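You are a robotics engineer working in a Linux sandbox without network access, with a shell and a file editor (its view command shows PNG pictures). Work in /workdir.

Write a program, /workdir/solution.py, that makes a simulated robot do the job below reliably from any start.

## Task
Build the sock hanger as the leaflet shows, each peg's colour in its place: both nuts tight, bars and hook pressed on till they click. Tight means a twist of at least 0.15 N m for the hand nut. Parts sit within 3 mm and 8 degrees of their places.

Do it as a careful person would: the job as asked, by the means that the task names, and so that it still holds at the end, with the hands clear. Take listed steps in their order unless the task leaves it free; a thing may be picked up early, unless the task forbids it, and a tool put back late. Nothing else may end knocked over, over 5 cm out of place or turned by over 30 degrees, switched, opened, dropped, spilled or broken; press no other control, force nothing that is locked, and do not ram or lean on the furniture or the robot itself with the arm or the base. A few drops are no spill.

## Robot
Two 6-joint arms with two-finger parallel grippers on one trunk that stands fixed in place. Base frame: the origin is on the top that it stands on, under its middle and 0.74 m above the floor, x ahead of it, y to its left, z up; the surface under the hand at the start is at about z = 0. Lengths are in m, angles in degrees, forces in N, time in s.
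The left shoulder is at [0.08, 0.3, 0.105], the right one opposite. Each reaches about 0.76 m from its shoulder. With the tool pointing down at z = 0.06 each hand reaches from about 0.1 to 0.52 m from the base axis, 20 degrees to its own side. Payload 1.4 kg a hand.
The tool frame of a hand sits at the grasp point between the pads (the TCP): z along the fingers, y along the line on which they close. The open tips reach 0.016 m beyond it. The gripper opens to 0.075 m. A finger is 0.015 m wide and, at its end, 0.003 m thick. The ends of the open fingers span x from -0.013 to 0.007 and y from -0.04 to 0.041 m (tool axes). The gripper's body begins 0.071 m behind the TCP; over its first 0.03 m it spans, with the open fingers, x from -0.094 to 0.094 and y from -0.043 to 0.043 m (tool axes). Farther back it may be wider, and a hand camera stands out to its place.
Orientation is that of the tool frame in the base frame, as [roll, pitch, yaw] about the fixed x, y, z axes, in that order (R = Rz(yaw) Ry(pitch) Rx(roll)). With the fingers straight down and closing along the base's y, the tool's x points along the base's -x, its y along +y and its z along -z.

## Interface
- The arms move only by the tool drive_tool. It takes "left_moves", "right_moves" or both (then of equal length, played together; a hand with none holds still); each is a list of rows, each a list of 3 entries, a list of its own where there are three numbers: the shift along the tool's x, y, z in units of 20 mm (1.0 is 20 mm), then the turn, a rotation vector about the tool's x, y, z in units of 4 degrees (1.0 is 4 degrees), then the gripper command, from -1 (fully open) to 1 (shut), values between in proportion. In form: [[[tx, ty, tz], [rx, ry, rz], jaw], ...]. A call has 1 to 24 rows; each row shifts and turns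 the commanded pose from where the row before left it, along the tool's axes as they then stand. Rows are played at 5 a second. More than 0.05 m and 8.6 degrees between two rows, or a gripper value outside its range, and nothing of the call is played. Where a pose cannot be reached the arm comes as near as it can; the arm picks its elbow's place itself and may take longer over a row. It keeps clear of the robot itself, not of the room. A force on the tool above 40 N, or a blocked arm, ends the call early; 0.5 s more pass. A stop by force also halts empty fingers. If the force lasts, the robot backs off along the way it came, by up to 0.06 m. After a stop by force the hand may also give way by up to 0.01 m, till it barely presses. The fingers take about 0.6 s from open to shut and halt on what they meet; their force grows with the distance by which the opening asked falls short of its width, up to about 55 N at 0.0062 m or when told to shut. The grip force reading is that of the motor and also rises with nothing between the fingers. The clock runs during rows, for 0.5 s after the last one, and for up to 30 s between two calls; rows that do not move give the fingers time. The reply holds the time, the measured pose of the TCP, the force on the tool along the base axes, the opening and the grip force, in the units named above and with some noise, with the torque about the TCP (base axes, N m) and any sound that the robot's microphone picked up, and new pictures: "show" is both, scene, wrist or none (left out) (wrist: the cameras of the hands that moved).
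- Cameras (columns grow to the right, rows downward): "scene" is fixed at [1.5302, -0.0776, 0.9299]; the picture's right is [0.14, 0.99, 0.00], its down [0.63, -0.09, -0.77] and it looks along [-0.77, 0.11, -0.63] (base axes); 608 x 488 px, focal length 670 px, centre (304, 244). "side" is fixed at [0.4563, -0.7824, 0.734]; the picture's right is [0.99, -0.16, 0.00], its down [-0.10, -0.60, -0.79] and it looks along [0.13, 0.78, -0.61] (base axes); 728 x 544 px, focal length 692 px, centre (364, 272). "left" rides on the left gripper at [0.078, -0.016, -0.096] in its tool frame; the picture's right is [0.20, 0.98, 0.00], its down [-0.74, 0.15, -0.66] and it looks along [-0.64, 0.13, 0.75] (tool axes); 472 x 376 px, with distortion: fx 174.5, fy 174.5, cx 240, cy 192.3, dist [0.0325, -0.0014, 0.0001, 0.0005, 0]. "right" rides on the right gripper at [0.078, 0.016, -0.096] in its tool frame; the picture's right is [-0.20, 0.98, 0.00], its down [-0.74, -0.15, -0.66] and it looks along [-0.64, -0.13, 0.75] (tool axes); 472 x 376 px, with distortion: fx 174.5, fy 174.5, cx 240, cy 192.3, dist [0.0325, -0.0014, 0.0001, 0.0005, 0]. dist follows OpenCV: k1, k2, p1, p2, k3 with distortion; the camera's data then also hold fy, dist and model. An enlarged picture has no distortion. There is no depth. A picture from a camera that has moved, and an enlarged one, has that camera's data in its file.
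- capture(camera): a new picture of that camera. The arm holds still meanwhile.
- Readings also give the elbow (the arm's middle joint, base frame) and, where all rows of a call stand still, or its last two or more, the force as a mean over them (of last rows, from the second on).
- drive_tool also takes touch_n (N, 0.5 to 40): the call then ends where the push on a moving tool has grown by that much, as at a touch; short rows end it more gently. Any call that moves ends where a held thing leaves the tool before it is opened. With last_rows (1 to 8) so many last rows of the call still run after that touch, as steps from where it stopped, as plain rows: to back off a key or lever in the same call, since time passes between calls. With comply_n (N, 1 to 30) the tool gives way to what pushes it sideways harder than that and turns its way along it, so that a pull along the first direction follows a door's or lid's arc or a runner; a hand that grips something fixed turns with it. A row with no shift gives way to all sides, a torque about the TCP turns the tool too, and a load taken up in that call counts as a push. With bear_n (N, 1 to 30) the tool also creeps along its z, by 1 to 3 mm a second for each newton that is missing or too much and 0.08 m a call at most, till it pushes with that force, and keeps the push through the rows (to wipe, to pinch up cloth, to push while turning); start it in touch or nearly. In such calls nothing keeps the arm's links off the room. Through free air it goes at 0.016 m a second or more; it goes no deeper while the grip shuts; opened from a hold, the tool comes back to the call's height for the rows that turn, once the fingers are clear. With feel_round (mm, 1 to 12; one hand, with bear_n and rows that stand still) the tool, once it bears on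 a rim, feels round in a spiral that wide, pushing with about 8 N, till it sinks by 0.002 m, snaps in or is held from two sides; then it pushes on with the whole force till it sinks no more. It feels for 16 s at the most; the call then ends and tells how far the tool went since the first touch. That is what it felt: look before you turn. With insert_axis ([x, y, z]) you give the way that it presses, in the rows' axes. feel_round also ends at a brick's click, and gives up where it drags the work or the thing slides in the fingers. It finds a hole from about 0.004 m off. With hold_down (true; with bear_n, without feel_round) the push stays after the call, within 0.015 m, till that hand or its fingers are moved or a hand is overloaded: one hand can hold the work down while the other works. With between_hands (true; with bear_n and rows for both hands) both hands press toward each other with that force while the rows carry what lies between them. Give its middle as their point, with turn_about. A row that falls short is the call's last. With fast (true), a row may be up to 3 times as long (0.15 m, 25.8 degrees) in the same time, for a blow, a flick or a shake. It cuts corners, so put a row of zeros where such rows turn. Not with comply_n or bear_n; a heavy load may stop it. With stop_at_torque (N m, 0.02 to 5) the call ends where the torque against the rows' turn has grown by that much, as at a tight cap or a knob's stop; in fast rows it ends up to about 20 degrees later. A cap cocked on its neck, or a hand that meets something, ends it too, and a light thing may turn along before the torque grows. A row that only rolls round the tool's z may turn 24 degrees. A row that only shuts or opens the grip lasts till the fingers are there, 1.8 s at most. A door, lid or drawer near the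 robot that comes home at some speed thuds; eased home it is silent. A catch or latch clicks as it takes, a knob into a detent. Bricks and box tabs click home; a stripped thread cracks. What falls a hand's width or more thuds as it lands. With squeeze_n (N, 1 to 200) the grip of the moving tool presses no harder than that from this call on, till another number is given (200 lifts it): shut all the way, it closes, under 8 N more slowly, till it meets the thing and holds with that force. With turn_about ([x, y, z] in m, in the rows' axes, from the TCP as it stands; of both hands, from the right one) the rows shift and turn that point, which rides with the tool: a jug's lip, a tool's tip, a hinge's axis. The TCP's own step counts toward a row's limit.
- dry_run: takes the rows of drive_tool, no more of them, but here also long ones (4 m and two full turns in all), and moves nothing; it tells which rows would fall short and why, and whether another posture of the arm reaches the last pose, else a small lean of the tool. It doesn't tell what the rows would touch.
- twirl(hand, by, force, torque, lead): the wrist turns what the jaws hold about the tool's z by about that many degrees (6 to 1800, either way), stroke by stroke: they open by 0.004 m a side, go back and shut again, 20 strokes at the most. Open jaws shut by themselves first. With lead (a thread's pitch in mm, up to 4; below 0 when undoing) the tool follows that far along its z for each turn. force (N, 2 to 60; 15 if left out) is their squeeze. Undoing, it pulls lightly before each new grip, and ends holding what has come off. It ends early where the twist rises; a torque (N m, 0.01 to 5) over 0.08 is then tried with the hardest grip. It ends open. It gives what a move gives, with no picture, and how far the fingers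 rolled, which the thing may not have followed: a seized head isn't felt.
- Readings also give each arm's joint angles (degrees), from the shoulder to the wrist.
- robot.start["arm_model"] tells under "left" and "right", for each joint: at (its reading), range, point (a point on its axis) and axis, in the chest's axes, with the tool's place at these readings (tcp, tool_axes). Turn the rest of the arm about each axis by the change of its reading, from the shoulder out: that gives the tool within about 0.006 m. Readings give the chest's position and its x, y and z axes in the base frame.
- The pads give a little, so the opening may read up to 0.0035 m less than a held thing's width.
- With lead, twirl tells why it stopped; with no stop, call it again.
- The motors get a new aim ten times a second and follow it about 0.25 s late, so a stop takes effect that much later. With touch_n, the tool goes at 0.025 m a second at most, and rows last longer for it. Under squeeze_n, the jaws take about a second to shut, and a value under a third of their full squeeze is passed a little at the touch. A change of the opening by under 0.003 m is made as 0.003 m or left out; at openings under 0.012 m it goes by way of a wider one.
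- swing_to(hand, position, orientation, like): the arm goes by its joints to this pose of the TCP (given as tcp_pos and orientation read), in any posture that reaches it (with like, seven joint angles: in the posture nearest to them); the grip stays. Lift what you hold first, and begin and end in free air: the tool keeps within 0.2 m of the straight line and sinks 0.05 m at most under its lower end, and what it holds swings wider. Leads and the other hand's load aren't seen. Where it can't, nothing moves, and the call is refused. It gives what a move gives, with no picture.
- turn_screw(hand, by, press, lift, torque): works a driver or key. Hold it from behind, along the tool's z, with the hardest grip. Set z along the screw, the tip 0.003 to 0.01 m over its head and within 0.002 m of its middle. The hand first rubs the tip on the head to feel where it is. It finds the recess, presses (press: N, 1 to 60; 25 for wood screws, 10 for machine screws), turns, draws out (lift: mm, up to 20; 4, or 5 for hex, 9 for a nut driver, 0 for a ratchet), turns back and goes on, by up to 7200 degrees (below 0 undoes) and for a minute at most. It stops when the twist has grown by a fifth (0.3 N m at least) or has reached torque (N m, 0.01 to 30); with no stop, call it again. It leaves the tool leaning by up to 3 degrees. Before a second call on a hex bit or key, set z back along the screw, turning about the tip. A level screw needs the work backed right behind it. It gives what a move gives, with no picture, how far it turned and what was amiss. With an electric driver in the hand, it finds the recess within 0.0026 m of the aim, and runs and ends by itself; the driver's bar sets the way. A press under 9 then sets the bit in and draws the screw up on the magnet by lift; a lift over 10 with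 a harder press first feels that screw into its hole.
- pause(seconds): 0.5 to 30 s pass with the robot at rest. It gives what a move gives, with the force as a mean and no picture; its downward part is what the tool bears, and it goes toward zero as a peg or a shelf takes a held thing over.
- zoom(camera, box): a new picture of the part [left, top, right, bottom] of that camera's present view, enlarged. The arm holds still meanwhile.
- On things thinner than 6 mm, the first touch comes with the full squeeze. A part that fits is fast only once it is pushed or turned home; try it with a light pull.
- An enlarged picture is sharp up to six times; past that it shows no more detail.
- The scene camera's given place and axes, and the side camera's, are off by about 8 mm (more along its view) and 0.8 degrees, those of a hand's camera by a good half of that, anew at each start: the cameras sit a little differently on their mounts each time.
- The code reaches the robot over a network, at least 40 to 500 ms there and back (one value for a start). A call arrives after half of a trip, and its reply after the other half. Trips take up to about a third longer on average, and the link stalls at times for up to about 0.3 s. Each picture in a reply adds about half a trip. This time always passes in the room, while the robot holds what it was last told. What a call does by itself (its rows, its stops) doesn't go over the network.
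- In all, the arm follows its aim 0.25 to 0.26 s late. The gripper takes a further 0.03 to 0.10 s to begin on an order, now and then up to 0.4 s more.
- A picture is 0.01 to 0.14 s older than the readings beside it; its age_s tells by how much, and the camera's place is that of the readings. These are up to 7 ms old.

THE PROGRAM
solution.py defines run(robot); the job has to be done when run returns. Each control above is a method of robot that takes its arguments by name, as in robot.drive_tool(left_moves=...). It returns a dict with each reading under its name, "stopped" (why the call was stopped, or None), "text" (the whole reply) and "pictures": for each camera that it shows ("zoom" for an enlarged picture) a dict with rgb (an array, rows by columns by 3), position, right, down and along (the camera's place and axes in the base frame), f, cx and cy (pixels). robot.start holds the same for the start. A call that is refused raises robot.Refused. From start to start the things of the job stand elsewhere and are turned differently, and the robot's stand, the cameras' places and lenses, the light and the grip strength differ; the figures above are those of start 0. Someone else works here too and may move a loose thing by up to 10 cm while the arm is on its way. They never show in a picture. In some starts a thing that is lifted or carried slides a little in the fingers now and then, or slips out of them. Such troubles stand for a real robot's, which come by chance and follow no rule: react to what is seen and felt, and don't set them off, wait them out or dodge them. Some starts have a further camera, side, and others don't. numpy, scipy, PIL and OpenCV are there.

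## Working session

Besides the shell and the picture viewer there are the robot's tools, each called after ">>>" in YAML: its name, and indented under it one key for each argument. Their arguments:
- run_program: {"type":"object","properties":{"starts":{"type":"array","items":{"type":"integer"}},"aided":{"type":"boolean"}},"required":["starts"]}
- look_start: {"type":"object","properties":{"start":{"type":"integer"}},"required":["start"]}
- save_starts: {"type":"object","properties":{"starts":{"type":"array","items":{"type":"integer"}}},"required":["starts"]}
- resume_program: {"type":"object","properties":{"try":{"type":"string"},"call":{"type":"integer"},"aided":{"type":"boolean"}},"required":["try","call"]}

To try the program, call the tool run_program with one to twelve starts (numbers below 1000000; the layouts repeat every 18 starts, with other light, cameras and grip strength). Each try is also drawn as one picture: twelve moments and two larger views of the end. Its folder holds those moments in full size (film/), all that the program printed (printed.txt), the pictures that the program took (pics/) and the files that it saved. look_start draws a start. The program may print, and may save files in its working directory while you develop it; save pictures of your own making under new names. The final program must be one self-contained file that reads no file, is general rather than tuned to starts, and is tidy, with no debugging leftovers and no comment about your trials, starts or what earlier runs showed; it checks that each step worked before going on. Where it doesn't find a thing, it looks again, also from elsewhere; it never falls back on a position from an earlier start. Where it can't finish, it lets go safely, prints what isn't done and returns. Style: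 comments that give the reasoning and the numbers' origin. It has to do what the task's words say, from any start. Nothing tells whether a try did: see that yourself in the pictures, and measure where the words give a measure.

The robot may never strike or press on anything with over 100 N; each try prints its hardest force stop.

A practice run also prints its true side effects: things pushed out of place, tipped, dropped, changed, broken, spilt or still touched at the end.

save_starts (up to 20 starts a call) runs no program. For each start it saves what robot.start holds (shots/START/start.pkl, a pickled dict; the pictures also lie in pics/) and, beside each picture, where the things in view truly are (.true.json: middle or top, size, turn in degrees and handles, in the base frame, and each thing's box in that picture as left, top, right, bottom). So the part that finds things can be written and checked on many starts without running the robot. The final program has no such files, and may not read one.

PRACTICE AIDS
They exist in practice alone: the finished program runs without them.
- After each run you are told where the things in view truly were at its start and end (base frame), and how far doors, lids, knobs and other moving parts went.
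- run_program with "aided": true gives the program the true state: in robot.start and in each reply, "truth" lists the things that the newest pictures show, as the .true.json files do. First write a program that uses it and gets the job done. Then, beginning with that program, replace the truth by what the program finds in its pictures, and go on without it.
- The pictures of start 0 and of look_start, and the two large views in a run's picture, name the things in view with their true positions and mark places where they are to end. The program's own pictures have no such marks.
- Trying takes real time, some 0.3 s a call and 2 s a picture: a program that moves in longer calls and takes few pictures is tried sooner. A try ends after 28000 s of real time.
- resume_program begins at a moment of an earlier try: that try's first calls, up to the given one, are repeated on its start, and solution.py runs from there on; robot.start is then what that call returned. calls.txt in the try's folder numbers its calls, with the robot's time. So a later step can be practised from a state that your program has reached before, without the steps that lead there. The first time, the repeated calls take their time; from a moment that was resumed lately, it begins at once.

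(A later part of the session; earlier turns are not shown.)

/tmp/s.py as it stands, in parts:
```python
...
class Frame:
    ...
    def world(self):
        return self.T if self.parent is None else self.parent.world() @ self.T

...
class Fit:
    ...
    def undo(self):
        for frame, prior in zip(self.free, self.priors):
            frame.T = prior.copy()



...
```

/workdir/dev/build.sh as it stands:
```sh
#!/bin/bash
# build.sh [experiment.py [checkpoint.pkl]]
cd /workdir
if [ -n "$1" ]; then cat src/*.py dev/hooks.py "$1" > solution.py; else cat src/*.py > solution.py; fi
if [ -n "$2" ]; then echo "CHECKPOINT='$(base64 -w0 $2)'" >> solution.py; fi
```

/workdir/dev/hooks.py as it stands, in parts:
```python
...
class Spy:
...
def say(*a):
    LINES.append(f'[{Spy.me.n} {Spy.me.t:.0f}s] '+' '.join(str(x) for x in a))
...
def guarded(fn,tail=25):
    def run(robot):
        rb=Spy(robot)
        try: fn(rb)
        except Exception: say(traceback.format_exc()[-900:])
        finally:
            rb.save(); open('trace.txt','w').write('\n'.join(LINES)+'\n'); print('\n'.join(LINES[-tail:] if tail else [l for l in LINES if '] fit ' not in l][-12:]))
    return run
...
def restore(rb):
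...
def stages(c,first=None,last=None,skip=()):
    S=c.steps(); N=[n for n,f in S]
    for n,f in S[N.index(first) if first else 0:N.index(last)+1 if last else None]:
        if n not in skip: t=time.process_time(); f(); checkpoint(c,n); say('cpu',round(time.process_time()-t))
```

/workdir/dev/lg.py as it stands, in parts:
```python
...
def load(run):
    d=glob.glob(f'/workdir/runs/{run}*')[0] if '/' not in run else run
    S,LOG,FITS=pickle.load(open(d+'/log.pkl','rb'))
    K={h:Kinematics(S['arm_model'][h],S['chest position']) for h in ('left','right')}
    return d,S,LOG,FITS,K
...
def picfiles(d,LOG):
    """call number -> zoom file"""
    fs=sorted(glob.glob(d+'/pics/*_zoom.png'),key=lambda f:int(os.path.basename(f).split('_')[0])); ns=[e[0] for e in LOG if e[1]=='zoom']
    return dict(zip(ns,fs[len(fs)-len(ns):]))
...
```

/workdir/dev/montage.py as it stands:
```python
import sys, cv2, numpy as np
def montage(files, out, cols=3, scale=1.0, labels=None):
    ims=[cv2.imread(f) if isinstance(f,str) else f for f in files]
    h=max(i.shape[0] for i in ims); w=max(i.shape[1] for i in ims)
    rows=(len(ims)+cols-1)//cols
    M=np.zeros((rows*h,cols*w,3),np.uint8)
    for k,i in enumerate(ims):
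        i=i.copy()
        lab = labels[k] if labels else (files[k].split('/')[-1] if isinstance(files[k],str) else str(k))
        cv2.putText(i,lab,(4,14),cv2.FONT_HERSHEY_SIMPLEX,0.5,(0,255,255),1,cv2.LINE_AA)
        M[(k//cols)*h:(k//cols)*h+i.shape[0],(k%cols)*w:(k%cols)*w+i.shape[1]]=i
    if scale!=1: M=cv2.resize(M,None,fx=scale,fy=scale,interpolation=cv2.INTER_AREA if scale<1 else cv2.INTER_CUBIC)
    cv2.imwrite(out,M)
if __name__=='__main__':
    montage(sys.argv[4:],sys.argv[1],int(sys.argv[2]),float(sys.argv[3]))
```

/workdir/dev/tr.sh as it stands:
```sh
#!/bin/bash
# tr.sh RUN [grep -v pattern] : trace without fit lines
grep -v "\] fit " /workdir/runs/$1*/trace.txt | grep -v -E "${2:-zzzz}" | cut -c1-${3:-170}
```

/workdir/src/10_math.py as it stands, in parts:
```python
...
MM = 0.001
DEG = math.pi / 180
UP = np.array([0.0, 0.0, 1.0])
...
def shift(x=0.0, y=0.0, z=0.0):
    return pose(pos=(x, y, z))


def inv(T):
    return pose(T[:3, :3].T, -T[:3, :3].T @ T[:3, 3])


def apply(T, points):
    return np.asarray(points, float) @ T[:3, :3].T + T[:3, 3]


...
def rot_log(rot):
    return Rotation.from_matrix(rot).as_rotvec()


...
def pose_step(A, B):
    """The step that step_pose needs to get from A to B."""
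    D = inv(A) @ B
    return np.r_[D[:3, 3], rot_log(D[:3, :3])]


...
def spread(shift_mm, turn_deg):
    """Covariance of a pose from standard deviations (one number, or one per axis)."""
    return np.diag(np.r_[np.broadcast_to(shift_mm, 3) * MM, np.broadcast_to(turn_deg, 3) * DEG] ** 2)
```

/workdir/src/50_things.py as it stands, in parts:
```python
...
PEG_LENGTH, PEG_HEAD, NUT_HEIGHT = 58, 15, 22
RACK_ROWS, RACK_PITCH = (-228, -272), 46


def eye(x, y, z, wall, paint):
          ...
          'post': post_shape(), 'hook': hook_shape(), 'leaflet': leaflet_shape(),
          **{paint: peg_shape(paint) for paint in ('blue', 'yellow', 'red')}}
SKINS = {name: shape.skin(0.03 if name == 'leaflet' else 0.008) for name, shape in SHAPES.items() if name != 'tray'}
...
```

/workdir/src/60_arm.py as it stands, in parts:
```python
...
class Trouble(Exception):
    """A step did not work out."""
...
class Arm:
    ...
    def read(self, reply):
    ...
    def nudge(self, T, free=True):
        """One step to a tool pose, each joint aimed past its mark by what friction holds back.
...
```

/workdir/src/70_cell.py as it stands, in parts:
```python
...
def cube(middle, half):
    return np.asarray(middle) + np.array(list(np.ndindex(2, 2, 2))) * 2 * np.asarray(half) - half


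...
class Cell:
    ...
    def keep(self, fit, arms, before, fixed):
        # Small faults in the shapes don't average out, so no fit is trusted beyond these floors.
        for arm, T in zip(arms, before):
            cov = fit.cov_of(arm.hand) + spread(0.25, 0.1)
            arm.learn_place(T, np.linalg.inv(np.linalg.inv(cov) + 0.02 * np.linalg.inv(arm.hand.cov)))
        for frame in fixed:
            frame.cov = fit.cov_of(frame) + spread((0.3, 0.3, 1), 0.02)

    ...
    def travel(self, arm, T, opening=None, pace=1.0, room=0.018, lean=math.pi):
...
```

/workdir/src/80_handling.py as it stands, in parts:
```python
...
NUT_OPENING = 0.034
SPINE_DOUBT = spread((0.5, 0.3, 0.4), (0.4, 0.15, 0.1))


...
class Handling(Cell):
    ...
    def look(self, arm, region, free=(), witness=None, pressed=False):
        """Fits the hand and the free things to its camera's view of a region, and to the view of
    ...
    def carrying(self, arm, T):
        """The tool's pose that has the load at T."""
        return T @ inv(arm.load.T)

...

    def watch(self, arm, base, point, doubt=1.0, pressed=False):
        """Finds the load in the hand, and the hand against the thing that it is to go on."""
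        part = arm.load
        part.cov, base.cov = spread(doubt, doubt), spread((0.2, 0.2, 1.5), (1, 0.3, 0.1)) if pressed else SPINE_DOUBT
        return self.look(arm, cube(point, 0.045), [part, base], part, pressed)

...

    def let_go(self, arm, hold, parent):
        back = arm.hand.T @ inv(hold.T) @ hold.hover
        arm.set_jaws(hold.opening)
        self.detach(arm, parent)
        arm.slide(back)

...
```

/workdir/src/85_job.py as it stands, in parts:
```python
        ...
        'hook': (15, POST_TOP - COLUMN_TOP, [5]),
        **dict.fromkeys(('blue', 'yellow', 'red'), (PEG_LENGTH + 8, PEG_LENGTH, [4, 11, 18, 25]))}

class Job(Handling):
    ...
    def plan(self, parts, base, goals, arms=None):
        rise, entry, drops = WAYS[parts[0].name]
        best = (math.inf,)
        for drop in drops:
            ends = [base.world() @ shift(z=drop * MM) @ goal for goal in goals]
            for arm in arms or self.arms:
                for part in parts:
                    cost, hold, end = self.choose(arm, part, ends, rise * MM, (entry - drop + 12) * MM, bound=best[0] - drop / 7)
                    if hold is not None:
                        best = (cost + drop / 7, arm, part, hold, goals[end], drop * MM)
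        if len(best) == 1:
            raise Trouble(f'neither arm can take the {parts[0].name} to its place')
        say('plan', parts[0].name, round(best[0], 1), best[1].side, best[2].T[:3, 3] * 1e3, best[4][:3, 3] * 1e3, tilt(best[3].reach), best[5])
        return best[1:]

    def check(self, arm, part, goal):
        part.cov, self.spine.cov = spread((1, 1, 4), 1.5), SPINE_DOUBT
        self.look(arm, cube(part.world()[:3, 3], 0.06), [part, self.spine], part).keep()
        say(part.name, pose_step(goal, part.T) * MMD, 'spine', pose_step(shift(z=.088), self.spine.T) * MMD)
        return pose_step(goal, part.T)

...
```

>>> run_program:
  starts: [3,7]

```text
start 3: the program ran to its end; ended at 124 s after 94 calls; force stops 0; side effects: none; picture: runs/032_start3/film.png
truly, at the start (base frame, m): hanging peg middle [0.387, 0.187, 0.055], turned 135.0 degrees; hanging peg middle [0.29, 0.089, 0.055], turned 135.0 degrees; hanging peg middle [0.324, 0.185, 0.055], turned 135.0 degrees; hanging peg middle [0.42, 0.219, 0.055], turned 135.0 degrees; hanging peg middle [0.322, 0.122, 0.055], turned 135.0 degrees; hanging peg middle [0.356, 0.218, 0.055], turned 135.0 degrees; hanging peg middle [0.259, 0.12, 0.055], turned 135.0 degrees; hanging peg middle [0.355, 0.154, 0.055], turned 135.0 degrees; hanging peg middle [0.389, 0.25, 0.055], turned 135.0 degrees; hanging peg middle [0.291, 0.153, 0.055], turned 135.0 degrees; hanger post middle [0.318, 0.269, 0.038], turned -135.0 degrees; cross bar middle [0.761, -0.252, 0.027], turned 135.0 degrees; cross bar middle [0.732, -0.223, 0.027], turned 135.0 degrees; cross bar middle [0.703, -0.194, 0.027], turned 135.0 degrees; cross bar middle [0.674, -0.165, 0.027], turned 135.0 degrees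; hand nut middle [0.608, 0.042, 0.019], turned 135.0 degrees
truly, at the end (base frame, m): hanging peg middle [0.387, 0.187, 0.055], turned 135.0 degrees; hanging peg middle [0.29, 0.089, 0.055], turned 135.0 degrees; hanging peg middle [0.324, 0.185, 0.055], turned 135.0 degrees; hanging peg middle [0.42, 0.219, 0.055], turned 135.0 degrees; hanging peg middle [0.322, 0.122, 0.055], turned 135.0 degrees; hanging peg middle [0.356, 0.218, 0.055], turned 135.0 degrees; hanging peg middle [0.259, 0.12, 0.055], turned 135.0 degrees; hanging peg middle [0.355, 0.154, 0.055], turned 135.0 degrees; hanging peg middle [0.389, 0.25, 0.055], turned 135.0 degrees; hanging peg middle [0.291, 0.153, 0.055], turned 135.0 degrees; hanger post middle [0.318, 0.269, 0.038], turned -135.0 degrees; cross bar middle [0.761, -0.252, 0.027], turned 135.0 degrees; cross bar middle [0.732, -0.223, 0.027], turned 135.0 degrees; cross bar middle [0.693, -0.188, 0.027], turned 126.0 degrees; cross bar middle [0.421, 0.088, 0.096], turned 135.0 degrees; hand nut middle [0.608, 0.042, 0.019], turned 135.0 degrees
[52 73s]   grip [-0.36  0.19 -1.74]
[65 94s] checkpoint staged
[65 94s] cpu 1
[65 94s] plan bar 2.5 right [222.7   0.   20. ] [-135.    0.    0.] (50, 90, array([  0., -25.,   2.])) 0.003
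[70 99s]   grip [ 0.3  -0.34  0.23]
[78 107s]   over [-1.02 -0.69  6.32] aside [0. 0.]
[81 109s]   peck [ 0.26 -0.72 -4.16] seen [ 0.74  0.03 -2.54] [ 0.12 -0.34  0.01] base [-0.02 -0.06 -0.77  0.01  0.08 -0.03] [-1.4 -1.6  0.5]
[85 112s] bar [-0.04  0.08  0.89 -0.42  0.31  0.12] spine [ 0.26 -0.26  0.03  0.36  0.08 -0.02]
[85 112s] plan bar 2.7 right [263.7   0.   20. ] [-80.   0.   0.] (56, 90, array([  0., -24.,   2.])) 0.003
[91 120s]   grip [0.23 0.54 1.29]
[94 124s] STOPPED drive_tool stopped in row 5 (right hand): the held thing left the tool; the commanded pose is now the measured one
[94 124s] ()-t))
                                             ~^^
  File "solution.py", line 1597, in put_bars
    self.bars = [self.mount('bar', places(x, 0, 0), self.arms[1:], [min(self.named('bar', self.tray), key=lambda bar: bar.T[0, 3])])
                 ~~~~~~~~~~^^^^^^^^^^^^^^^^^^^^^^^^^^^^^^^^^^^^^^^^^^^^^^^^^^^^^^^^^^^^^^^^^^^^^^^^^^^^^^^^^^^^^^^^^^^^^^^^^^^^^^^^^
  File "solution.py", line 1502, in mount
    self.enter(arm, self.spine, goal, entry * MM, 7 * MM)
    ~~~~~~~~~~^^^^^^^^^^^^^^^^^^^^^^^^^^^^^^^^^^^^^^^^^^^
  File "solution.py", line 1385, in enter
    self.travel(arm, over(0.02))
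    ~~~~~~~~~~~^^^^^^^^^^^^^^^^^
  File "solution.py", line 1170, in travel
    raise Trouble(f'the {arm.side} arm was stopped: {reply["stopped"]}')
<run_path>.Trouble: the right arm was stopped: stopped in row 5 (right hand): the held thing left the tool; the commanded pose is now the measured one

start 7: the program ran to its end; ended at 1029 s after 714 calls; force stops 0; side effects: pa peg7 is still touched; picture: runs/032_start7/film.png
truly, at the start (base frame, m): hanging peg middle [0.387, 0.187, 0.055], turned 135.0 degrees; hanging peg middle [0.29, 0.089, 0.055], turned 135.0 degrees; hanging peg middle [0.324, 0.185, 0.055], turned 135.0 degrees; hanging peg middle [0.42, 0.219, 0.055], turned 135.0 degrees; hanging peg middle [0.322, 0.122, 0.055], turned 135.0 degrees; hanging peg middle [0.356, 0.218, 0.055], turned 135.0 degrees; hanging peg middle [0.259, 0.12, 0.055], turned 135.0 degrees; hanging peg middle [0.355, 0.154, 0.055], turned 135.0 degrees; hanging peg middle [0.389, 0.25, 0.055], turned 135.0 degrees; hanging peg middle [0.291, 0.153, 0.055], turned 135.0 degrees; hanger post middle [0.318, 0.269, 0.038], turned -135.0 degrees; cross bar middle [0.761, -0.252, 0.027], turned 135.0 degrees; cross bar middle [0.732, -0.223, 0.027], turned 135.0 degrees; cross bar middle [0.703, -0.194, 0.027], turned 135.0 degrees; cross bar middle [0.674, -0.165, 0.027], turned 135.0 degrees; hand nut middle [0.608, 0.042, 0.019], turned 135.0 degrees
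truly, at the end (base frame, m): hanging peg middle [0.473, 0.146, 0.081], turned 135.0 degrees; hanging peg middle [0.548, -0.16, 0.081], turned 135.0 degrees; hanging peg middle [0.358, 0.03, 0.081], turned 135.0 degrees; hanging peg middle [0.665, -0.046, 0.081], turned 135.0 degrees; hanging peg middle [0.319, 0.121, 0.055], turned 135.0 degrees; hanging peg middle [0.353, 0.217, 0.055], turned 135.0 degrees; hanging peg middle [0.255, 0.12, 0.122], turned 134.0 degrees; hanging peg middle [0.351, 0.153, 0.055], turned 135.0 degrees; hanging peg middle [0.385, 0.25, 0.055], turned 135.0 degrees; hanging peg middle [0.288, 0.152, 0.055], turned 135.0 degrees; hanger post middle [0.512, -0.008, 0.117], turned 135.0 degrees; cross bar middle [0.607, -0.103, 0.095], turned 135.0 degrees; cross bar middle [0.568, -0.064, 0.095], turned 135.0 degrees; cross bar middle [0.455, 0.049, 0.095], turned 133.0 degrees; cross bar middle [0.416, 0.088, 0.095], turned 135.0 degrees; hand nut middle [0.484, 0.019, 0.106], turned 102.0 degrees
[680 982s] blue [-0.31 -0.21 -0.38 -0.09  0.68 -1.89] spine [-0.27 -0.43  1.31  4.16 -0.12  0.01]
[680 982s] plan blue 3.4 left [-228.   46.   76.] [-135.    81.8   14. ] (44, 90, array([-0., -0.,  2.])) 0.004
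[687 995s]   grip [ 0.8  -0.18  1.43]
[695 1001s]   over [-0.89  0.3   4.72] aside [0. 0.]
[698 1002s]   peck [-0.19 -0.25 -8.58] seen [-0.78 -0.22 -9.46] [0.01 0.62 0.02] base [-0.06 -0.   -0.05 -0.01  0.03  0.01] [ 4.2 -3.3  1. ]
[699 1005s]   down [-0.26  0.39  7.89  0.69  0.15 -0.11] [ 2.5 -2.1  1.6]
[703 1007s] blue [-1.28 -0.3  -0.93 -0.29 -0.12  1.35] spine [ 0.25 -0.22  0.55  0.33  0.14 -0.19]
[703 1007s] checkpoint blue
[703 1007s] cpu 13
[703 1007s] plan yellow 6.7 right [-272.  -92.   76.] [80.  81.8 14. ] (56, 90, array([0., 2., 2.])) 0.018000000000000002
[712 1027s]   grip [-0.75 -0.07  0.53]
[714 1029s]                                    ~^^
  File "solution.py", line 1663, in <lambda>
    ('blue', lambda: self.put_pegs('blue', eyes(TENONS[1]))), ('yellow', lambda: self.put_pegs('yellow', eyes(TENONS[0]))),
                                                                                 ~~~~~~~~~~~~~^^^^^^^^^^^^^^^^^^^^^^^^^^^
  File "solution.py", line 1651, in put_pegs
    self.mount(colour, places(x, y, BEAM if y else 0))
    ~~~~~~~~~~^^^^^^^^^^^^^^^^^^^^^^^^^^^^^^^^^^^^^^^^
  File "solution.py", line 1502, in mount
    self.enter(arm, self.spine, goal, entry * MM, 7 * MM)
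    ~~~~~~~~~~^^^^^^^^^^^^^^^^^^^^^^^^^^^^^^^^^^^^^^^^^^^
  File "solution.py", line 1385, in enter
    self.travel(arm, over(0.02))
    ~~~~~~~~~~~^^^^^^^^^^^^^^^^^
  File "solution.py", line 1164, in travel
    raise Trouble(f'out of the {arm.side} arm\'s reach')
<run_path>.Trouble: out of the right arm's reach
```

```bash
cd /workdir && dev/tr.sh 032_start7 "push|  turn 15|  over|  grip|cpu|\^|File|self\." 165 | sed 's/^\[\([0-9]*\) \([0-9]*\)s\]/\1 \2/' | sed 's/  */ /g'
```

```text
0 0 leaflet 0.97 [ -66.69 -164.51 0. 0. 0. -1.71]
18 23 checkpoint ready
22 28 leaflet [ 28.05 -766.35 0. 0. 0. -61.68]
27 34 leaflet [ 32.75 -773.16 32.99 1.03 -0.9 -62.39]
32 48 leaflet [ 8.98 -6.8 55.14 -2.55 -1.58 -0.62]
40 56 leaflet [-1.61 4.83 0. -0. -0. 0.45]
40 56 checkpoint parked
40 56 plan nut 2.7 left [-30. 100. 8.] [ 0. -100. -2.] (38, 10, array([-1., -0., 8.])) 0.01
59 86 checkpoint staged
59 86 plan bar 2.6 right [222.7 0. 20. ] [-135. 0. 0.] (53, 90, array([ 0., -24., 2.])) 0.003
75 100 peck [ 1.3 2.89 -0.94] seen [1.02 2.48 0.3 ] [ 1.97 0.46 -0.1 ] base [ 0.05 0.01 -1.61 -0.5 -0.06 -0.07] [ 0.8 -0.5 2.4]
79 102 peck [-0.32 0.65 -1.22] seen [-0.51 0.57 -1.58] [ 2.27 0.21 -0.08] base [ 0.03 -0.01 0.28 -0.7 -0.01 -0.1 ] [0.2 0.6 2.3]
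83 104 peck [-0.25 0.33 -0.74] seen [ 1.44 0.7 -2.3 ] [ 2.33 -0.18 -0.15] base [-0.01 -0.03 0.26 -0.93 0.08 0.01] [0. 0.7 2.9]
87 107 bar [-0.26 -0.1 0.84 -0.24 0.27 0.27] spine [ 0.26 -0.23 0.28 0.23 0.09 0.04]
87 107 plan bar 3.0 right [263.7 0. 20. ] [-80. 0. 0.] (56, 90, array([ 0., -24., 2.])) 0.003
106 124 peck [-0.18 -0.36 -8.19] seen [-0.41 0.22 -8.79] [0.05 0.14 0.16] base [-0.08 -0.01 -0.06 -0.08 -0.03 -0. ] [-0.1 -0.9 1.6]
110 127 bar [-0.34 0.03 1.02 -0.14 0.58 -2.1 ] spine [-0.61 -0.53 0.12 0.27 0.04 0.04]
110 127 plan bar 3.7 right [304.7 0. 20. ] [80. 0. 0.] (56, 90, array([ 0., -83., 2.])) 0.003
128 143 peck [ 0.01 0.31 -4.5 ] seen [ 0.29 0.51 -4.03] [ 0.41 -0.26 0.05] base [-0.06 0.02 -0.4 0.01 0.11 -0.01] [ 1.1 -0.8 1.5]
132 145 bar [ 0.02 -0.06 1.19 -0.27 0.77 0.09] spine [-0.38 -0.19 0.23 0.46 0.06 0.11]
132 145 plan bar 5.5 right [345.7 0. 20. ] [135. 0. 0.] (56, 84, array([ 0., -83., 2.])) 0.003
149 159 peck [-0.05 0.32 -8.45] seen [ 0.11 0.45 -8.62] [-0.31 0.05 0.32] base [-0.02 -0.05 -0.64 0.01 0.12 -0. ] [-2. 0.1 1.6]
153 162 bar [ 0.16 0.62 1.35 -0.27 1.14 0.04] spine [-0.68 0.02 0.44 0.46 0.15 0.1 ]
153 162 checkpoint loose
175 184 EXTRA {'heard': 'snap'}
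184 192 EXTRA {'heard': 'snap'}
190 197 pressed True
196 202 tray [ 0.28 -0.46 -0. 0. 0.01 -0.06]
198 202 bar [ 0.24 -0.12 -0.15 -0.38 0.07 -0.23] spine [ 0.09 -0.1 0.25 0.49 0.05 0.19]
200 202 bar [ 0.56 0.2 -0.02 -0.26 -2.69 0.44] spine [ 0.44 -0.16 0.14 0.32 0.05 0.27]
220 225 EXTRA {'heard': 'snap'}
224 228 pressed True
228 230 tray [-0.51 -0.46 -0. 0.01 -0. -0.02]
230 230 bar [ 0.03 -0.06 -0.39 -0.35 0.18 0.38] spine [-0.05 -0.45 0.24 0.36 0. 0.02]
247 247 EXTRA {'heard': 'snap'}
251 250 pressed True
255 253 tray [ 0.37 0.24 -0. 0. -0.01 -0.01]
257 253 bar [ 0.54 0.34 -0.07 -0.17 -0.83 -2.36] spine [ 0.18 -0.67 0.13 0.32 0.03 0.07]
257 253 checkpoint bars
257 253 plan post 1.6 left [-335.3 55. 8. ] [0. 0. 0.] (47, -30, array([ 0., -0., 22.])) 0.001
276 277 peck [ 0.73 0.88 -13.18] seen [ 0.93 0.54 -12.15] [-0.28 0.61 0.22] base [-0.11 -0.06 -0.4 0.08 0.02 -0.02] [ 5.6 -1.5 1.7]
277 279 down [ 1.31 0.36 -1.77 -0.14 0.18 -0.01] [ 3.3 -2.2 1.5]
281 281 post [ 1.01 0.62 -0.18 -0.25 0.06 0.08] spine [ 0.44 -0.39 0.25 0.33 -0.06 0.13]
281 281 checkpoint post
281 281 strokes [30, 66] (55, 89, array([ 0., 2., 18.]))
281 281 plan nut 2.9 right [ 0. -100. 8.] [38. 0. 7.] (47, 90, array([0., 0., 8.])) 0.01
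299 302 peck [1.52 3.48 0.04] seen [ 2.18 3.55 -0.13] [ 0.08 -0.53 0.16] base [-0.03 -0.06 -0.78 -0. 0.06 -0.02] [4.1 2.9 1.7]
303 304 peck [-0.98 -0.45 -2.58] seen [-0.7 -0.28 -3.83] [-0.1 0.32 0.19] base [-0.1 -0.05 -0.1 0.02 0.06 -0.03] [6.1 1.7 2.3]
307 307 nut [ 0.09 -0.09 6.12 0.83 0.01 0.19] spine [ 0.61 -0.35 0.22 0.38 0.03 0.06]
309 310 nut [38.21 0.02 12.66] 2097
331 353 nut [38.39 0.19 11.22] 1783
352 396 nut [38.61 0.36 10.46] 1469
376 441 nut [38.78 0.48 9.58] 1157
397 485 nut [38.86 0.55 8.95] 843
418 527 nut [39.12 0.73 8.38] 528
439 570 nut [39.19 0.8 7.55] 214
458 612 turn 40 62 0.0196 [-0.04 -0.17 0.1 ] None ['stopped']
461 617 nut [39.33 0.9 6.36] -99
463 624 STOPPED drive_tool stopped in row 11 (right hand): the torque grew by the amount asked; the commanded pose is now the measured one
463 624 turn 40 41 0.0196 [ 0.11 0.1 -0.02] stopped in row 11 (right hand): the torque grew by the amount asked; the commanded pose is now the measured one ['
467 628 nut [39.24 0.85 6.36] -140
471 636 STOPPED drive_tool stopped in row 13 (right hand): the torque grew by the amount asked; the commanded pose is now the measured one
471 636 turn 40 46 0.0196 [ 0.13 0.06 -0.03] stopped in row 13 (right hand): the torque grew by the amount asked; the commanded pose is now the measured one ['
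477 642 tray [ 1.39 -0.62 -0. -0.01 0.01 -0.31]
477 642 checkpoint nut1
477 642 strokes [138, 93] (45, 33, array([ 0., 0., 18.]))
477 642 plan nut 3.0 left [ 30. 100. 8.] [-38. 0. 7.] (50, -10, array([ 1., -0., 8.])) 0.01
496 665 peck [-0.19 0.42 -6.93] seen [-0.05 0.35 -6. ] [ 0.34 0.31 -0.09] base [ 0.03 -0.03 -0.23 -0.03 -0.01 0.01] [0.9 0.8 2.3]
500 668 nut [ 0.5 0.31 6.22 -0.6 -1.31 0.07] spine [ 0.52 -0.21 0.56 0.43 -0.07 0.18]
502 673 nut [-37.36 0.26 13.07] 2130
527 739 nut [-37.32 0.27 10.92] 1456
548 800 nut [-37.36 0.33 9. ] 782
569 863 nut [-37.43 0.36 7.13] 108
577 883 STOPPED drive_tool stopped in row 12 (left hand): the torque grew by the amount asked; the commanded pose is now the measured one
577 883 turn 40 46 0.0199 [-0.12 -0.1 -0.02] stopped in row 12 (left hand): the torque grew by the amount asked; the commanded pose is now the measured one ['s
581 887 nut [-37.66 0.39 6.68] -73
586 892 STOPPED drive_tool stopped in row 3 (left hand): the torque grew by the amount asked; the commanded pose is now the measured one
586 892 turn 40 1 0.0196 [ 0.03 -0.02 -0.03] stopped in row 3 (left hand): the torque grew by the amount asked; the commanded pose is now the measured one ['sto
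592 897 tray [-1.36 -0.57 -0. -0. 0. -0. ]
592 897 checkpoint nut2
592 897 plan blue 7.0 left [-228. 92. 76.] [135. 81.8 14. ] (68, 0, array([5., 0., 2.])) 0.004
608 918 peck [ 1.17 -0.43 -4.49] seen [ 3.47 -0.29 -0.14] [ 0.56 -0.7 0.01] base [-0.11 -0.06 -0.02 -0.09 -0. 0.08] [ 9.5 -5.2 3.2]
612 920 peck [-0.31 2.68 -9.48] seen [ 0.3 1.8 -10.15] [0.77 0.52 0.7 ] base [-0.07 0.06 0.16 -1. -0.05 0.19] [10.3 -5.4 2. ]
613 922 down [ 0.79 2.03 6.33 -0.26 -0.16 0.24] [-0.2 1.6 6. ]
617 925 blue [ 0.68 0.25 -1.57 -0.44 -0.62 0.6 ] spine [-1.44 0.39 0.64 -6.21 0.14 0.08]
617 925 plan blue 3.3 right [-228. -92. 76.] [135. -81.8 14. ] (50, 90, array([0., 1., 2.])) 0.004
636 949 peck [ 0.1 0.13 -6.35] seen [0.63 9.23 2.3 ] [-6.05 -0.56 0.82] base [ 0.04 -0.23 -0.62 6.57 -0.01 -0.02] [8. 1. 3.8]
640 951 peck [ 0.16 -0.59 -9.93] seen [ 2.18 10.74 0.21] [-8.1 0. 0.27] base [ 0.04 -0.25 -0.2 8.22 0. -0.03] [7.6 2.2 2.2]
644 953 peck [-2.72 -2.04 -8.46] seen [-1.16 5.54 -0.08] [-6.07 -0.09 1.09] base [ 0.06 -0.22 -0.81 6.43 -0.11 -0.01] [9.3 1.6 4. ]
648 955 peck [-0.18 -3.56 -9.85] seen [2.35 6.79 0.34] [-7.88 0.06 0.18] base [ 0.04 -0.24 -0.3 7.88 -0.01 -0.02] [5.2 0.6 2.6]
654 958 peck [-2.11 -4.07 -3.78] seen [-0.18 -2.36 -3.21] [-0.91 -0.08 0.78] base [-0.09 -0.09 0.26 1.51 0.05 -0.09] [7.4 0.5 2.7]
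655 960 down [-1.07 -0.55 2.49 -0.31 0.81 0.09] [ 1.1 -0.2 2.8]
659 962 blue [-0.63 -0.26 -0.3 -0.72 0.21 -0.76] spine [-0.97 -0.27 0.34 0.2 0.13 0.33]
659 962 plan blue 3.3 right [-272. 0. 76.] [-135. -81.8 14. ] (44, 90, array([-0., -0., 2.])) 0.004
675 977 peck [ 0.45 -1.4 -9.13] seen [ -0.26 -1.27 -10.28] [-0.84 0.06 0.01] base [ 0.02 -0.01 0.04 0.02 0.07 -0.01] [3.5 3.3 1.3]
676 980 down [-0.66 -2.88 9.86 -0.53 -0.14 0.05] [-2.1 -1.4 7. ]
680 982 blue [-0.31 -0.21 -0.38 -0.09 0.68 -1.89] spine [-0.27 -0.43 1.31 4.16 -0.12 0.01]
680 982 plan blue 3.4 left [-228. 46. 76.] [-135. 81.8 14. ] (44, 90, array([-0., -0., 2.])) 0.004
698 1002 peck [-0.19 -0.25 -8.58] seen [-0.78 -0.22 -9.46] [0.01 0.62 0.02] base [-0.06 -0. -0.05 -0.01 0.03 0.01] [ 4.2 -3.3 1. ]
699 1005 down [-0.26 0.39 7.89 0.69 0.15 -0.11] [ 2.5 -2.1 1.6]
703 1007 blue [-1.28 -0.3 -0.93 -0.29 -0.12 1.35] spine [ 0.25 -0.22 0.55 0.33 0.14 -0.19]
703 1007 checkpoint blue
703 1007 plan yellow 6.7 right [-272. -92. 76.] [80. 81.8 14. ] (56, 90, array([0., 2., 2.])) 0.018000000000000002
 raise Trouble(f'out of the {arm.side} arm\'s reach')
<run_path>.Trouble: out of the right arm's reach
```

View /workdir/runs/032_start7/film.png

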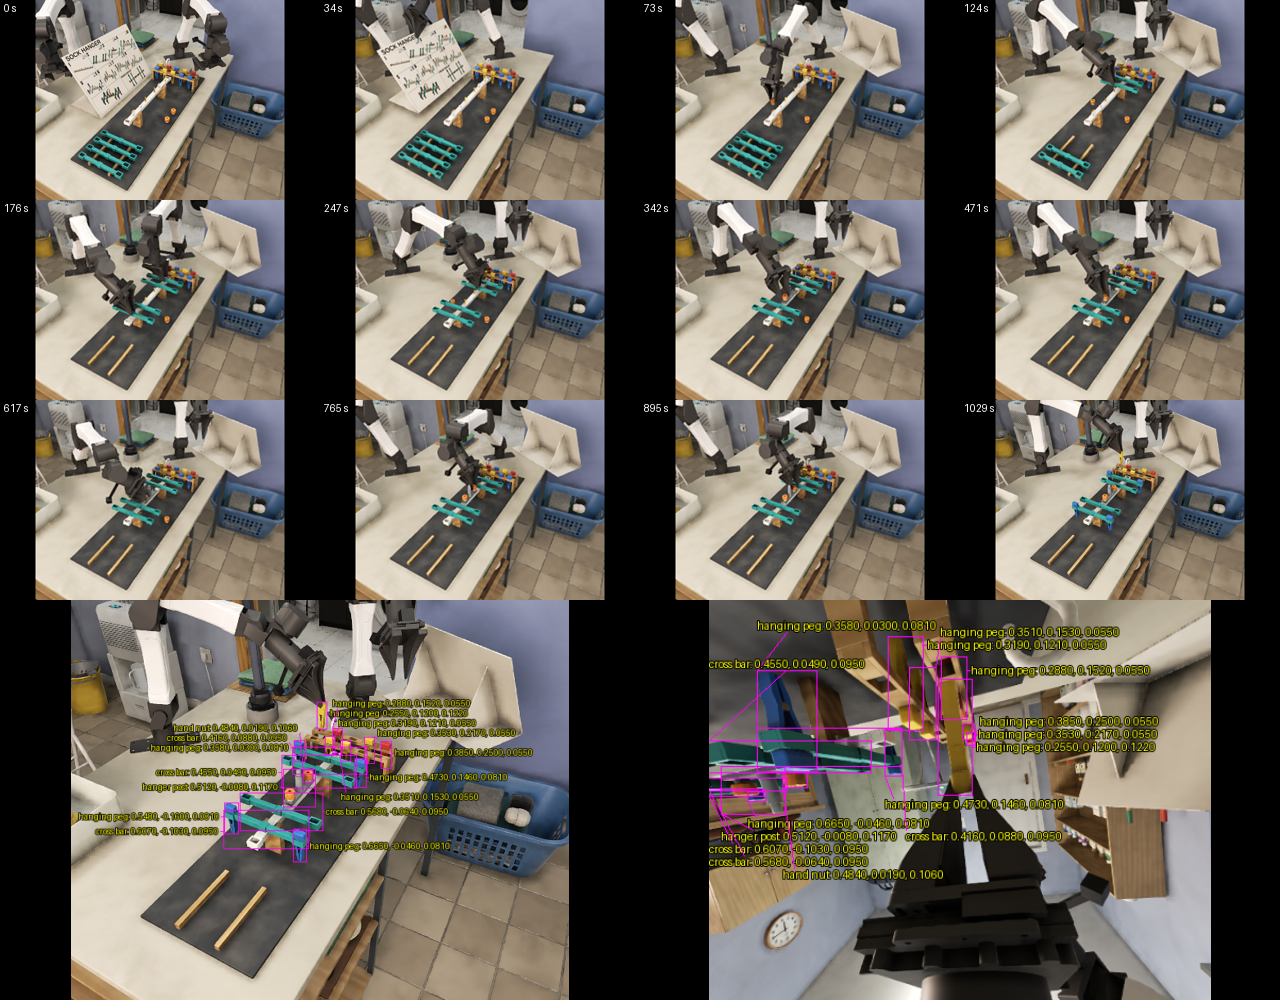

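```bash
cd /workdir
cat > /tmp/t3.py <<'E'
exec(open('/workdir/dev/lg.py').read())
d,S,LOG,FITS,K=load('032_start7'); pf=picfiles(d,LOG)
print([(n,os.path.basename(pf[n])) for n in pf if 615<=n<=641])
import subprocess
subprocess.run(['python3','dev/montage.py','view/m32.png','3','0.7',pf[616],pf[617],pf[640],pf[639],pf[680],sorted(glob.glob('runs/032_start3/film/*'))[-1]])
E
python3 /tmp/t3.py; ls runs/032_start3/film
```

```text
[(616, '672_zoom.png'), (617, '673_zoom.png'), (621, '677_zoom.png'), (623, '679_zoom.png'), (629, '686_zoom.png'), (630, '687_zoom.png'), (632, '689_zoom.png'), (633, '690_zoom.png'), (635, '692_zoom.png'), (636, '693_zoom.png'), (639, '696_zoom.png'), (640, '697_zoom.png')]
00_0s.png
01_11s.png
02_17s.png
03_29s.png
04_44s.png
05_55s.png
06_65s.png
07_78s.png
08_94s.png
09_106s.png
10_112s.png
11_124s.png
```

View /workdir/view/m32.png

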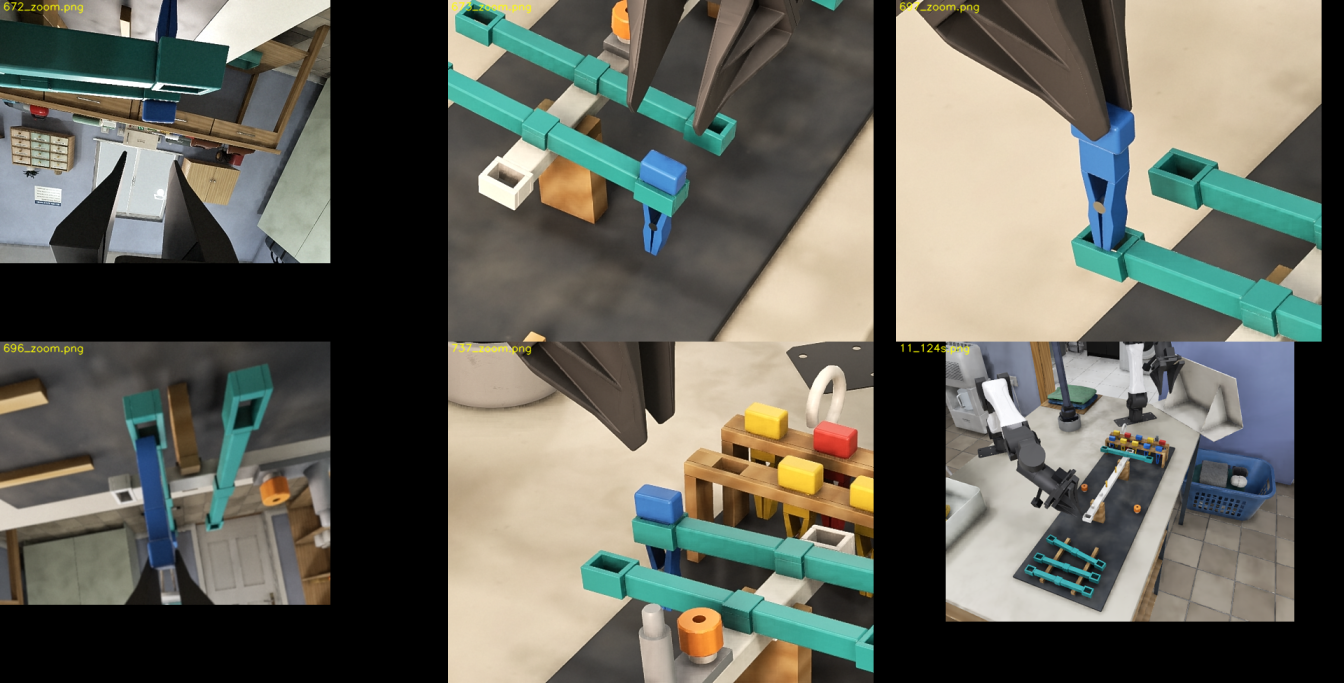

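```bash
cd /workdir && python3 - <<'E'
s=open('/workdir/src/80_handling.py').read()
a=s.index("    def watch(self"); b=s.index("    def let_go(self")
s=s[:a]+'''    def watch(self, arm, point, doubt=1.0, pressed=False):
        """Finds the load in the hand, and the hand against the hanger."""
        part = arm.load
        part.cov = spread(doubt, doubt)
        self.spine.cov = spine_doubt(part) + pressed * spread((0, 0, 1.4), (1, 0.25, 0))
        return self.look(arm, cube(point, 0.045), [part, self.spine], part, pressed)

    def enter(self, arm, goal, entry):
        """Lowers the load a little way into its place, which it first meets `entry` above the goal.
        Each move scatters by about as much as the parts have play, so it may take some tries.
        The arm is so soft that a miss does no harm, and a look shows by how much it missed."""
        part, spine, aside = arm.load, self.spine, np.zeros(2)
        tip = -PEG_LENGTH * MM * UP * (part.name in COLOURS)

        def over(height):
            return self.carrying(arm, spine.world() @ shift(*aside, entry + height) @ goal)

        def stands():
            return apply(inv(spine.world()) @ part.world(), tip) - apply(goal, tip) - entry * UP

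        mouth = apply(spine.world() @ goal, 0.5 * entry * UP)
        self.travel(arm, over(APPROACH))
        self.watch(arm, mouth, 2.5).keep()
        for attempt in range(20):
            arm.nudge(over(7 * MM))
            if attempt % 4 == 0 or part.name in COLOURS:
                self.watch(arm, mouth).keep()
            say('  over', stands() * 1e3, 'aside', aside * 1e3, 'roll', round(rot_log(spine.T[:3, :3])[0] / DEG, 1))
            arm.nudge(over(-6 * MM), free=False)
            read = stands()
            fit = self.watch(arm, mouth, pressed=True)
            seen, rot = stands(), pose_step(spine.world() @ goal, part.world())[3:]
            say('  peck', read * 1e3, 'seen', seen * 1e3, rot / DEG, 'base', pose_step(fit.priors[-1], spine.T) * MMD)
            fit.undo()
            if seen[2] < -1.8 * MM:
                return
            aside -= np.clip(seen[:2], -3 * MM, 3 * MM) * max(0.6 - 0.1 * attempt, 0.3)
        raise Trouble(f'the {part.name} did not go in')

'''+s[b:]
s=s.replace("SPINE_DOUBT = spread((0.5, 0.3, 0.4), (0.4, 0.15, 0.1))\n",'''APPROACH = 15 * MM


def spine_doubt(part=None):
    """The spine has little play in its cradle, but the weight of one peg rolls it by up to 6 degrees."""
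    if part is not None and part.name in COLOURS:
        return spread((0.5, 0.7, 0.7), (2.5, 0.15, 0.1))
    return spread((0.5, 0.3, 0.4), (0.4, 0.15, 0.1))
''').replace("SPINE_DOUBT","spine_doubt()").replace("dict.fromkeys(('blue', 'yellow', 'red')","dict.fromkeys(COLOURS")
open('/workdir/src/80_handling.py','w').write(s)
s=open('/workdir/src/50_things.py').read()
s=s.replace("RACK_ROWS, RACK_PITCH = (-228, -272), 46\n","RACK_ROWS, RACK_PITCH = (-228, -272), 46\nCOLOURS = ('blue', 'yellow', 'red')  # the pegs go by these names\n").replace("for paint in ('blue', 'yellow', 'red')}","for paint in COLOURS}")
open('/workdir/src/50_things.py','w').write(s)
s=open('/workdir/src/85_job.py').read()
s=s.replace("spread((1, 1, 4), 1.5), SPINE_DOUBT","spread((1, 1, 4), 1.5), spine_doubt(part)").replace("SPINE_DOUBT","spine_doubt()").replace("dict.fromkeys(('blue', 'yellow', 'red')","dict.fromkeys(COLOURS")
s=s.replace("self.enter(arm, self.spine, goal, entry * MM, 7 * MM)","self.enter(arm, goal, entry * MM)").replace("(entry - drop + 12) * MM","(entry - drop) * MM + APPROACH")
open('/workdir/src/85_job.py','w').write(s)
E
cat > dev/e23.py <<'E'
def main(rb): stages(restore(rb),'yellow')
run=guarded(main,0)
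E
dev/build.sh dev/e23.py runs/032_start7/cp_blue.pkl && time python3 dev/mock.py 7 | tail -2; grep -E "plan|noroute" /tmp/trace.txt | cut -c1-170
```

```text
[883 196s] cpu 2
mock ok: calls 180 pictures 80 time 196 cpu 20.0
[703 0s] plan yellow 6.8 right [-272.  -92.   76.] [80.  81.8 14. ] (59, 90, array([0., 3., 2.])) 0.025
[726 27s] plan yellow 2.9 right [-228.  -46.   76.] [ 80.  -81.8  14. ] (38, 90, array([-0., -1.,  2.])) 0.004
[747 47s] plan yellow 3.0 right [-228.    0.   76.] [-80.  -81.8  14. ] (41, 90, array([-0., -1.,  2.])) 0.004
[768 66s] plan yellow 4.5 right [-272.   46.   76.] [-80.   81.8  14. ] (50, 90, array([0., 1., 2.])) 0.004
[789 87s] plan red 3.5 right [-272.  -46.   76.] [170.1   0.    0. ] (59, 90, array([0., 3., 2.])) 0.004
[810 107s] plan red 4.6 left [-272.   92.   76.] [-170.1    0.     0. ] (41, 90, array([-0., -1.,  2.])) 0.004
[855 164s] plan hook 3.2 left [-335.2  -85.     8. ] [ 0.  0. 46.] (41, -10, array([-1.,  0.,  4.])) 0.005
real	0m20.609s
user	0m22.404s
sys	0m0.150s
```

>>> resume_program:
  try: "032_start7"
  call: 703

```text
start 7: the program ran to its end; ended at 1126 s after 176 calls; force stops 0; side effects: pa peg8 is still touched; picture: runs/033_start7/film.png
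truly, at the start (base frame, m): hanging peg middle [0.387, 0.187, 0.055], turned 135.0 degrees; hanging peg middle [0.29, 0.089, 0.055], turned 135.0 degrees; hanging peg middle [0.324, 0.185, 0.055], turned 135.0 degrees; hanging peg middle [0.42, 0.219, 0.055], turned 135.0 degrees; hanging peg middle [0.322, 0.122, 0.055], turned 135.0 degrees; hanging peg middle [0.356, 0.218, 0.055], turned 135.0 degrees; hanging peg middle [0.259, 0.12, 0.055], turned 135.0 degrees; hanging peg middle [0.355, 0.154, 0.055], turned 135.0 degrees; hanging peg middle [0.389, 0.25, 0.055], turned 135.0 degrees; hanging peg middle [0.291, 0.153, 0.055], turned 135.0 degrees; hanger post middle [0.318, 0.269, 0.038], turned -135.0 degrees; cross bar middle [0.761, -0.252, 0.027], turned 135.0 degrees; cross bar middle [0.732, -0.223, 0.027], turned 135.0 degrees; cross bar middle [0.703, -0.194, 0.027], turned 135.0 degrees; cross bar middle [0.674, -0.165, 0.027], turned 135.0 degrees; hand nut middle [0.608, 0.042, 0.019], turned 135.0 degrees
truly, at the end (base frame, m): hanging peg middle [0.473, 0.146, 0.093], turned 136.0 degrees; hanging peg middle [0.549, -0.16, 0.071], turned 135.0 degrees; hanging peg middle [0.359, 0.031, 0.071], turned 135.0 degrees; hanging peg middle [0.664, -0.046, 0.093], turned 135.0 degrees; hanging peg middle [0.511, -0.122, 0.071], turned 135.0 degrees; hanging peg middle [0.352, 0.217, 0.055], turned 135.0 degrees; hanging peg middle [0.625, -0.007, 0.093], turned 135.0 degrees; hanging peg middle [0.391, -0.013, 0.128], turned 136.0 degrees; hanging peg middle [0.385, 0.25, 0.055], turned 135.0 degrees; hanging peg middle [0.287, 0.152, 0.055], turned 135.0 degrees; hanger post middle [0.508, -0.011, 0.118], turned 135.0 degrees; cross bar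 middle [0.605, -0.104, 0.096], turned 135.0 degrees; cross bar middle [0.566, -0.065, 0.096], turned 135.0 degrees; cross bar middle [0.453, 0.048, 0.096], turned 133.0 degrees; cross bar middle [0.415, 0.087, 0.096], turned 135.0 degrees; hand nut middle [0.482, 0.017, 0.107], turned 102.0 degrees
[849 1112s]   peck [ 1.42 -1.09  0.49] seen [ 3.23 -0.69  0.42] [ 0.52 -0.    0.06] base [-0.27 -0.06 -0.2   0.28  0.02 -0.  ]
[852 1113s]   over [-0.32 -3.36  5.32] aside [-1.09 -3.29] roll 7.1
[855 1114s]   peck [-1.88 -0.28  0.35] seen [-2.23 -0.11  0.48] [0.28 0.38 0.37] base [-0.14 -0.04 -0.13  0.42  0.01  0.01]
[858 1116s]   over [ 0.5  -3.33  5.43] aside [-0.42 -3.26] roll 7.3
[861 1117s]   peck [ 0.53 -2.08 -0.56] seen [ 2.34 -1.23  0.26] [-0.43 -0.6  -0.49] base [-0.35 -0.1  -0.17  1.05  0.04  0.  ]
[864 1118s]   over [-1.47 -4.95  5.12] aside [-1.13 -2.89] roll 7.7
[867 1120s]   peck [-2.02 -0.35  0.4 ] seen [-2.13 -0.07  0.41] [ 1.04 -0.06  0.09] base [ 0.    0.12 -0.26 -0.14  0.03  0.  ]
[870 1121s]   over [ 0.19 -2.59  6.68] aside [-0.49 -2.87] roll 7.3
[873 1123s]   peck [ 0.14 -0.68 -0.78] seen [0.93 0.15 0.3 ] [ 0.01  0.11 -0.22] base [-0.23 -0.02 -0.2   0.9   0.02 -0.01]
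[876 1124s]   over [-1.22 -4.03 10.06] aside [-0.76 -2.92] roll 7.5
[879 1125s]   peck [-1.62 -0.85 -1.01] seen [-1.08 -0.27  0.22] [0.08 0.16 0.07] base [ 0.06  0.33 -0.3   0.58  0.02  0.01]
[879 1125s] File "solution.py", line 1801, in stages
    if n not in skip: t=time.process_time(); f(); checkpoint(c,n); say('cpu',round(time.process_time()-t))
                                             ~^^
  File "solution.py", line 1675, in <lambda>
    ('blue', lambda: self.put_pegs('blue', eyes(TENONS[1]))), ('yellow', lambda: self.put_pegs('yellow', eyes(TENONS[0]))),
                                                                                 ~~~~~~~~~~~~~^^^^^^^^^^^^^^^^^^^^^^^^^^^
  File "solution.py", line 1663, in put_pegs
    self.mount(colour, places(x, y, BEAM if y else 0))
    ~~~~~~~~~~^^^^^^^^^^^^^^^^^^^^^^^^^^^^^^^^^^^^^^^^
  File "solution.py", line 1514, in mount
    self.enter(arm, goal, entry * MM)
    ~~~~~~~~~~^^^^^^^^^^^^^^^^^^^^^^^
  File "solution.py", line 1413, in enter
    raise Trouble(f'the {part.name} did not go in')
<run_path>.Trouble: the yellow did not go in
```

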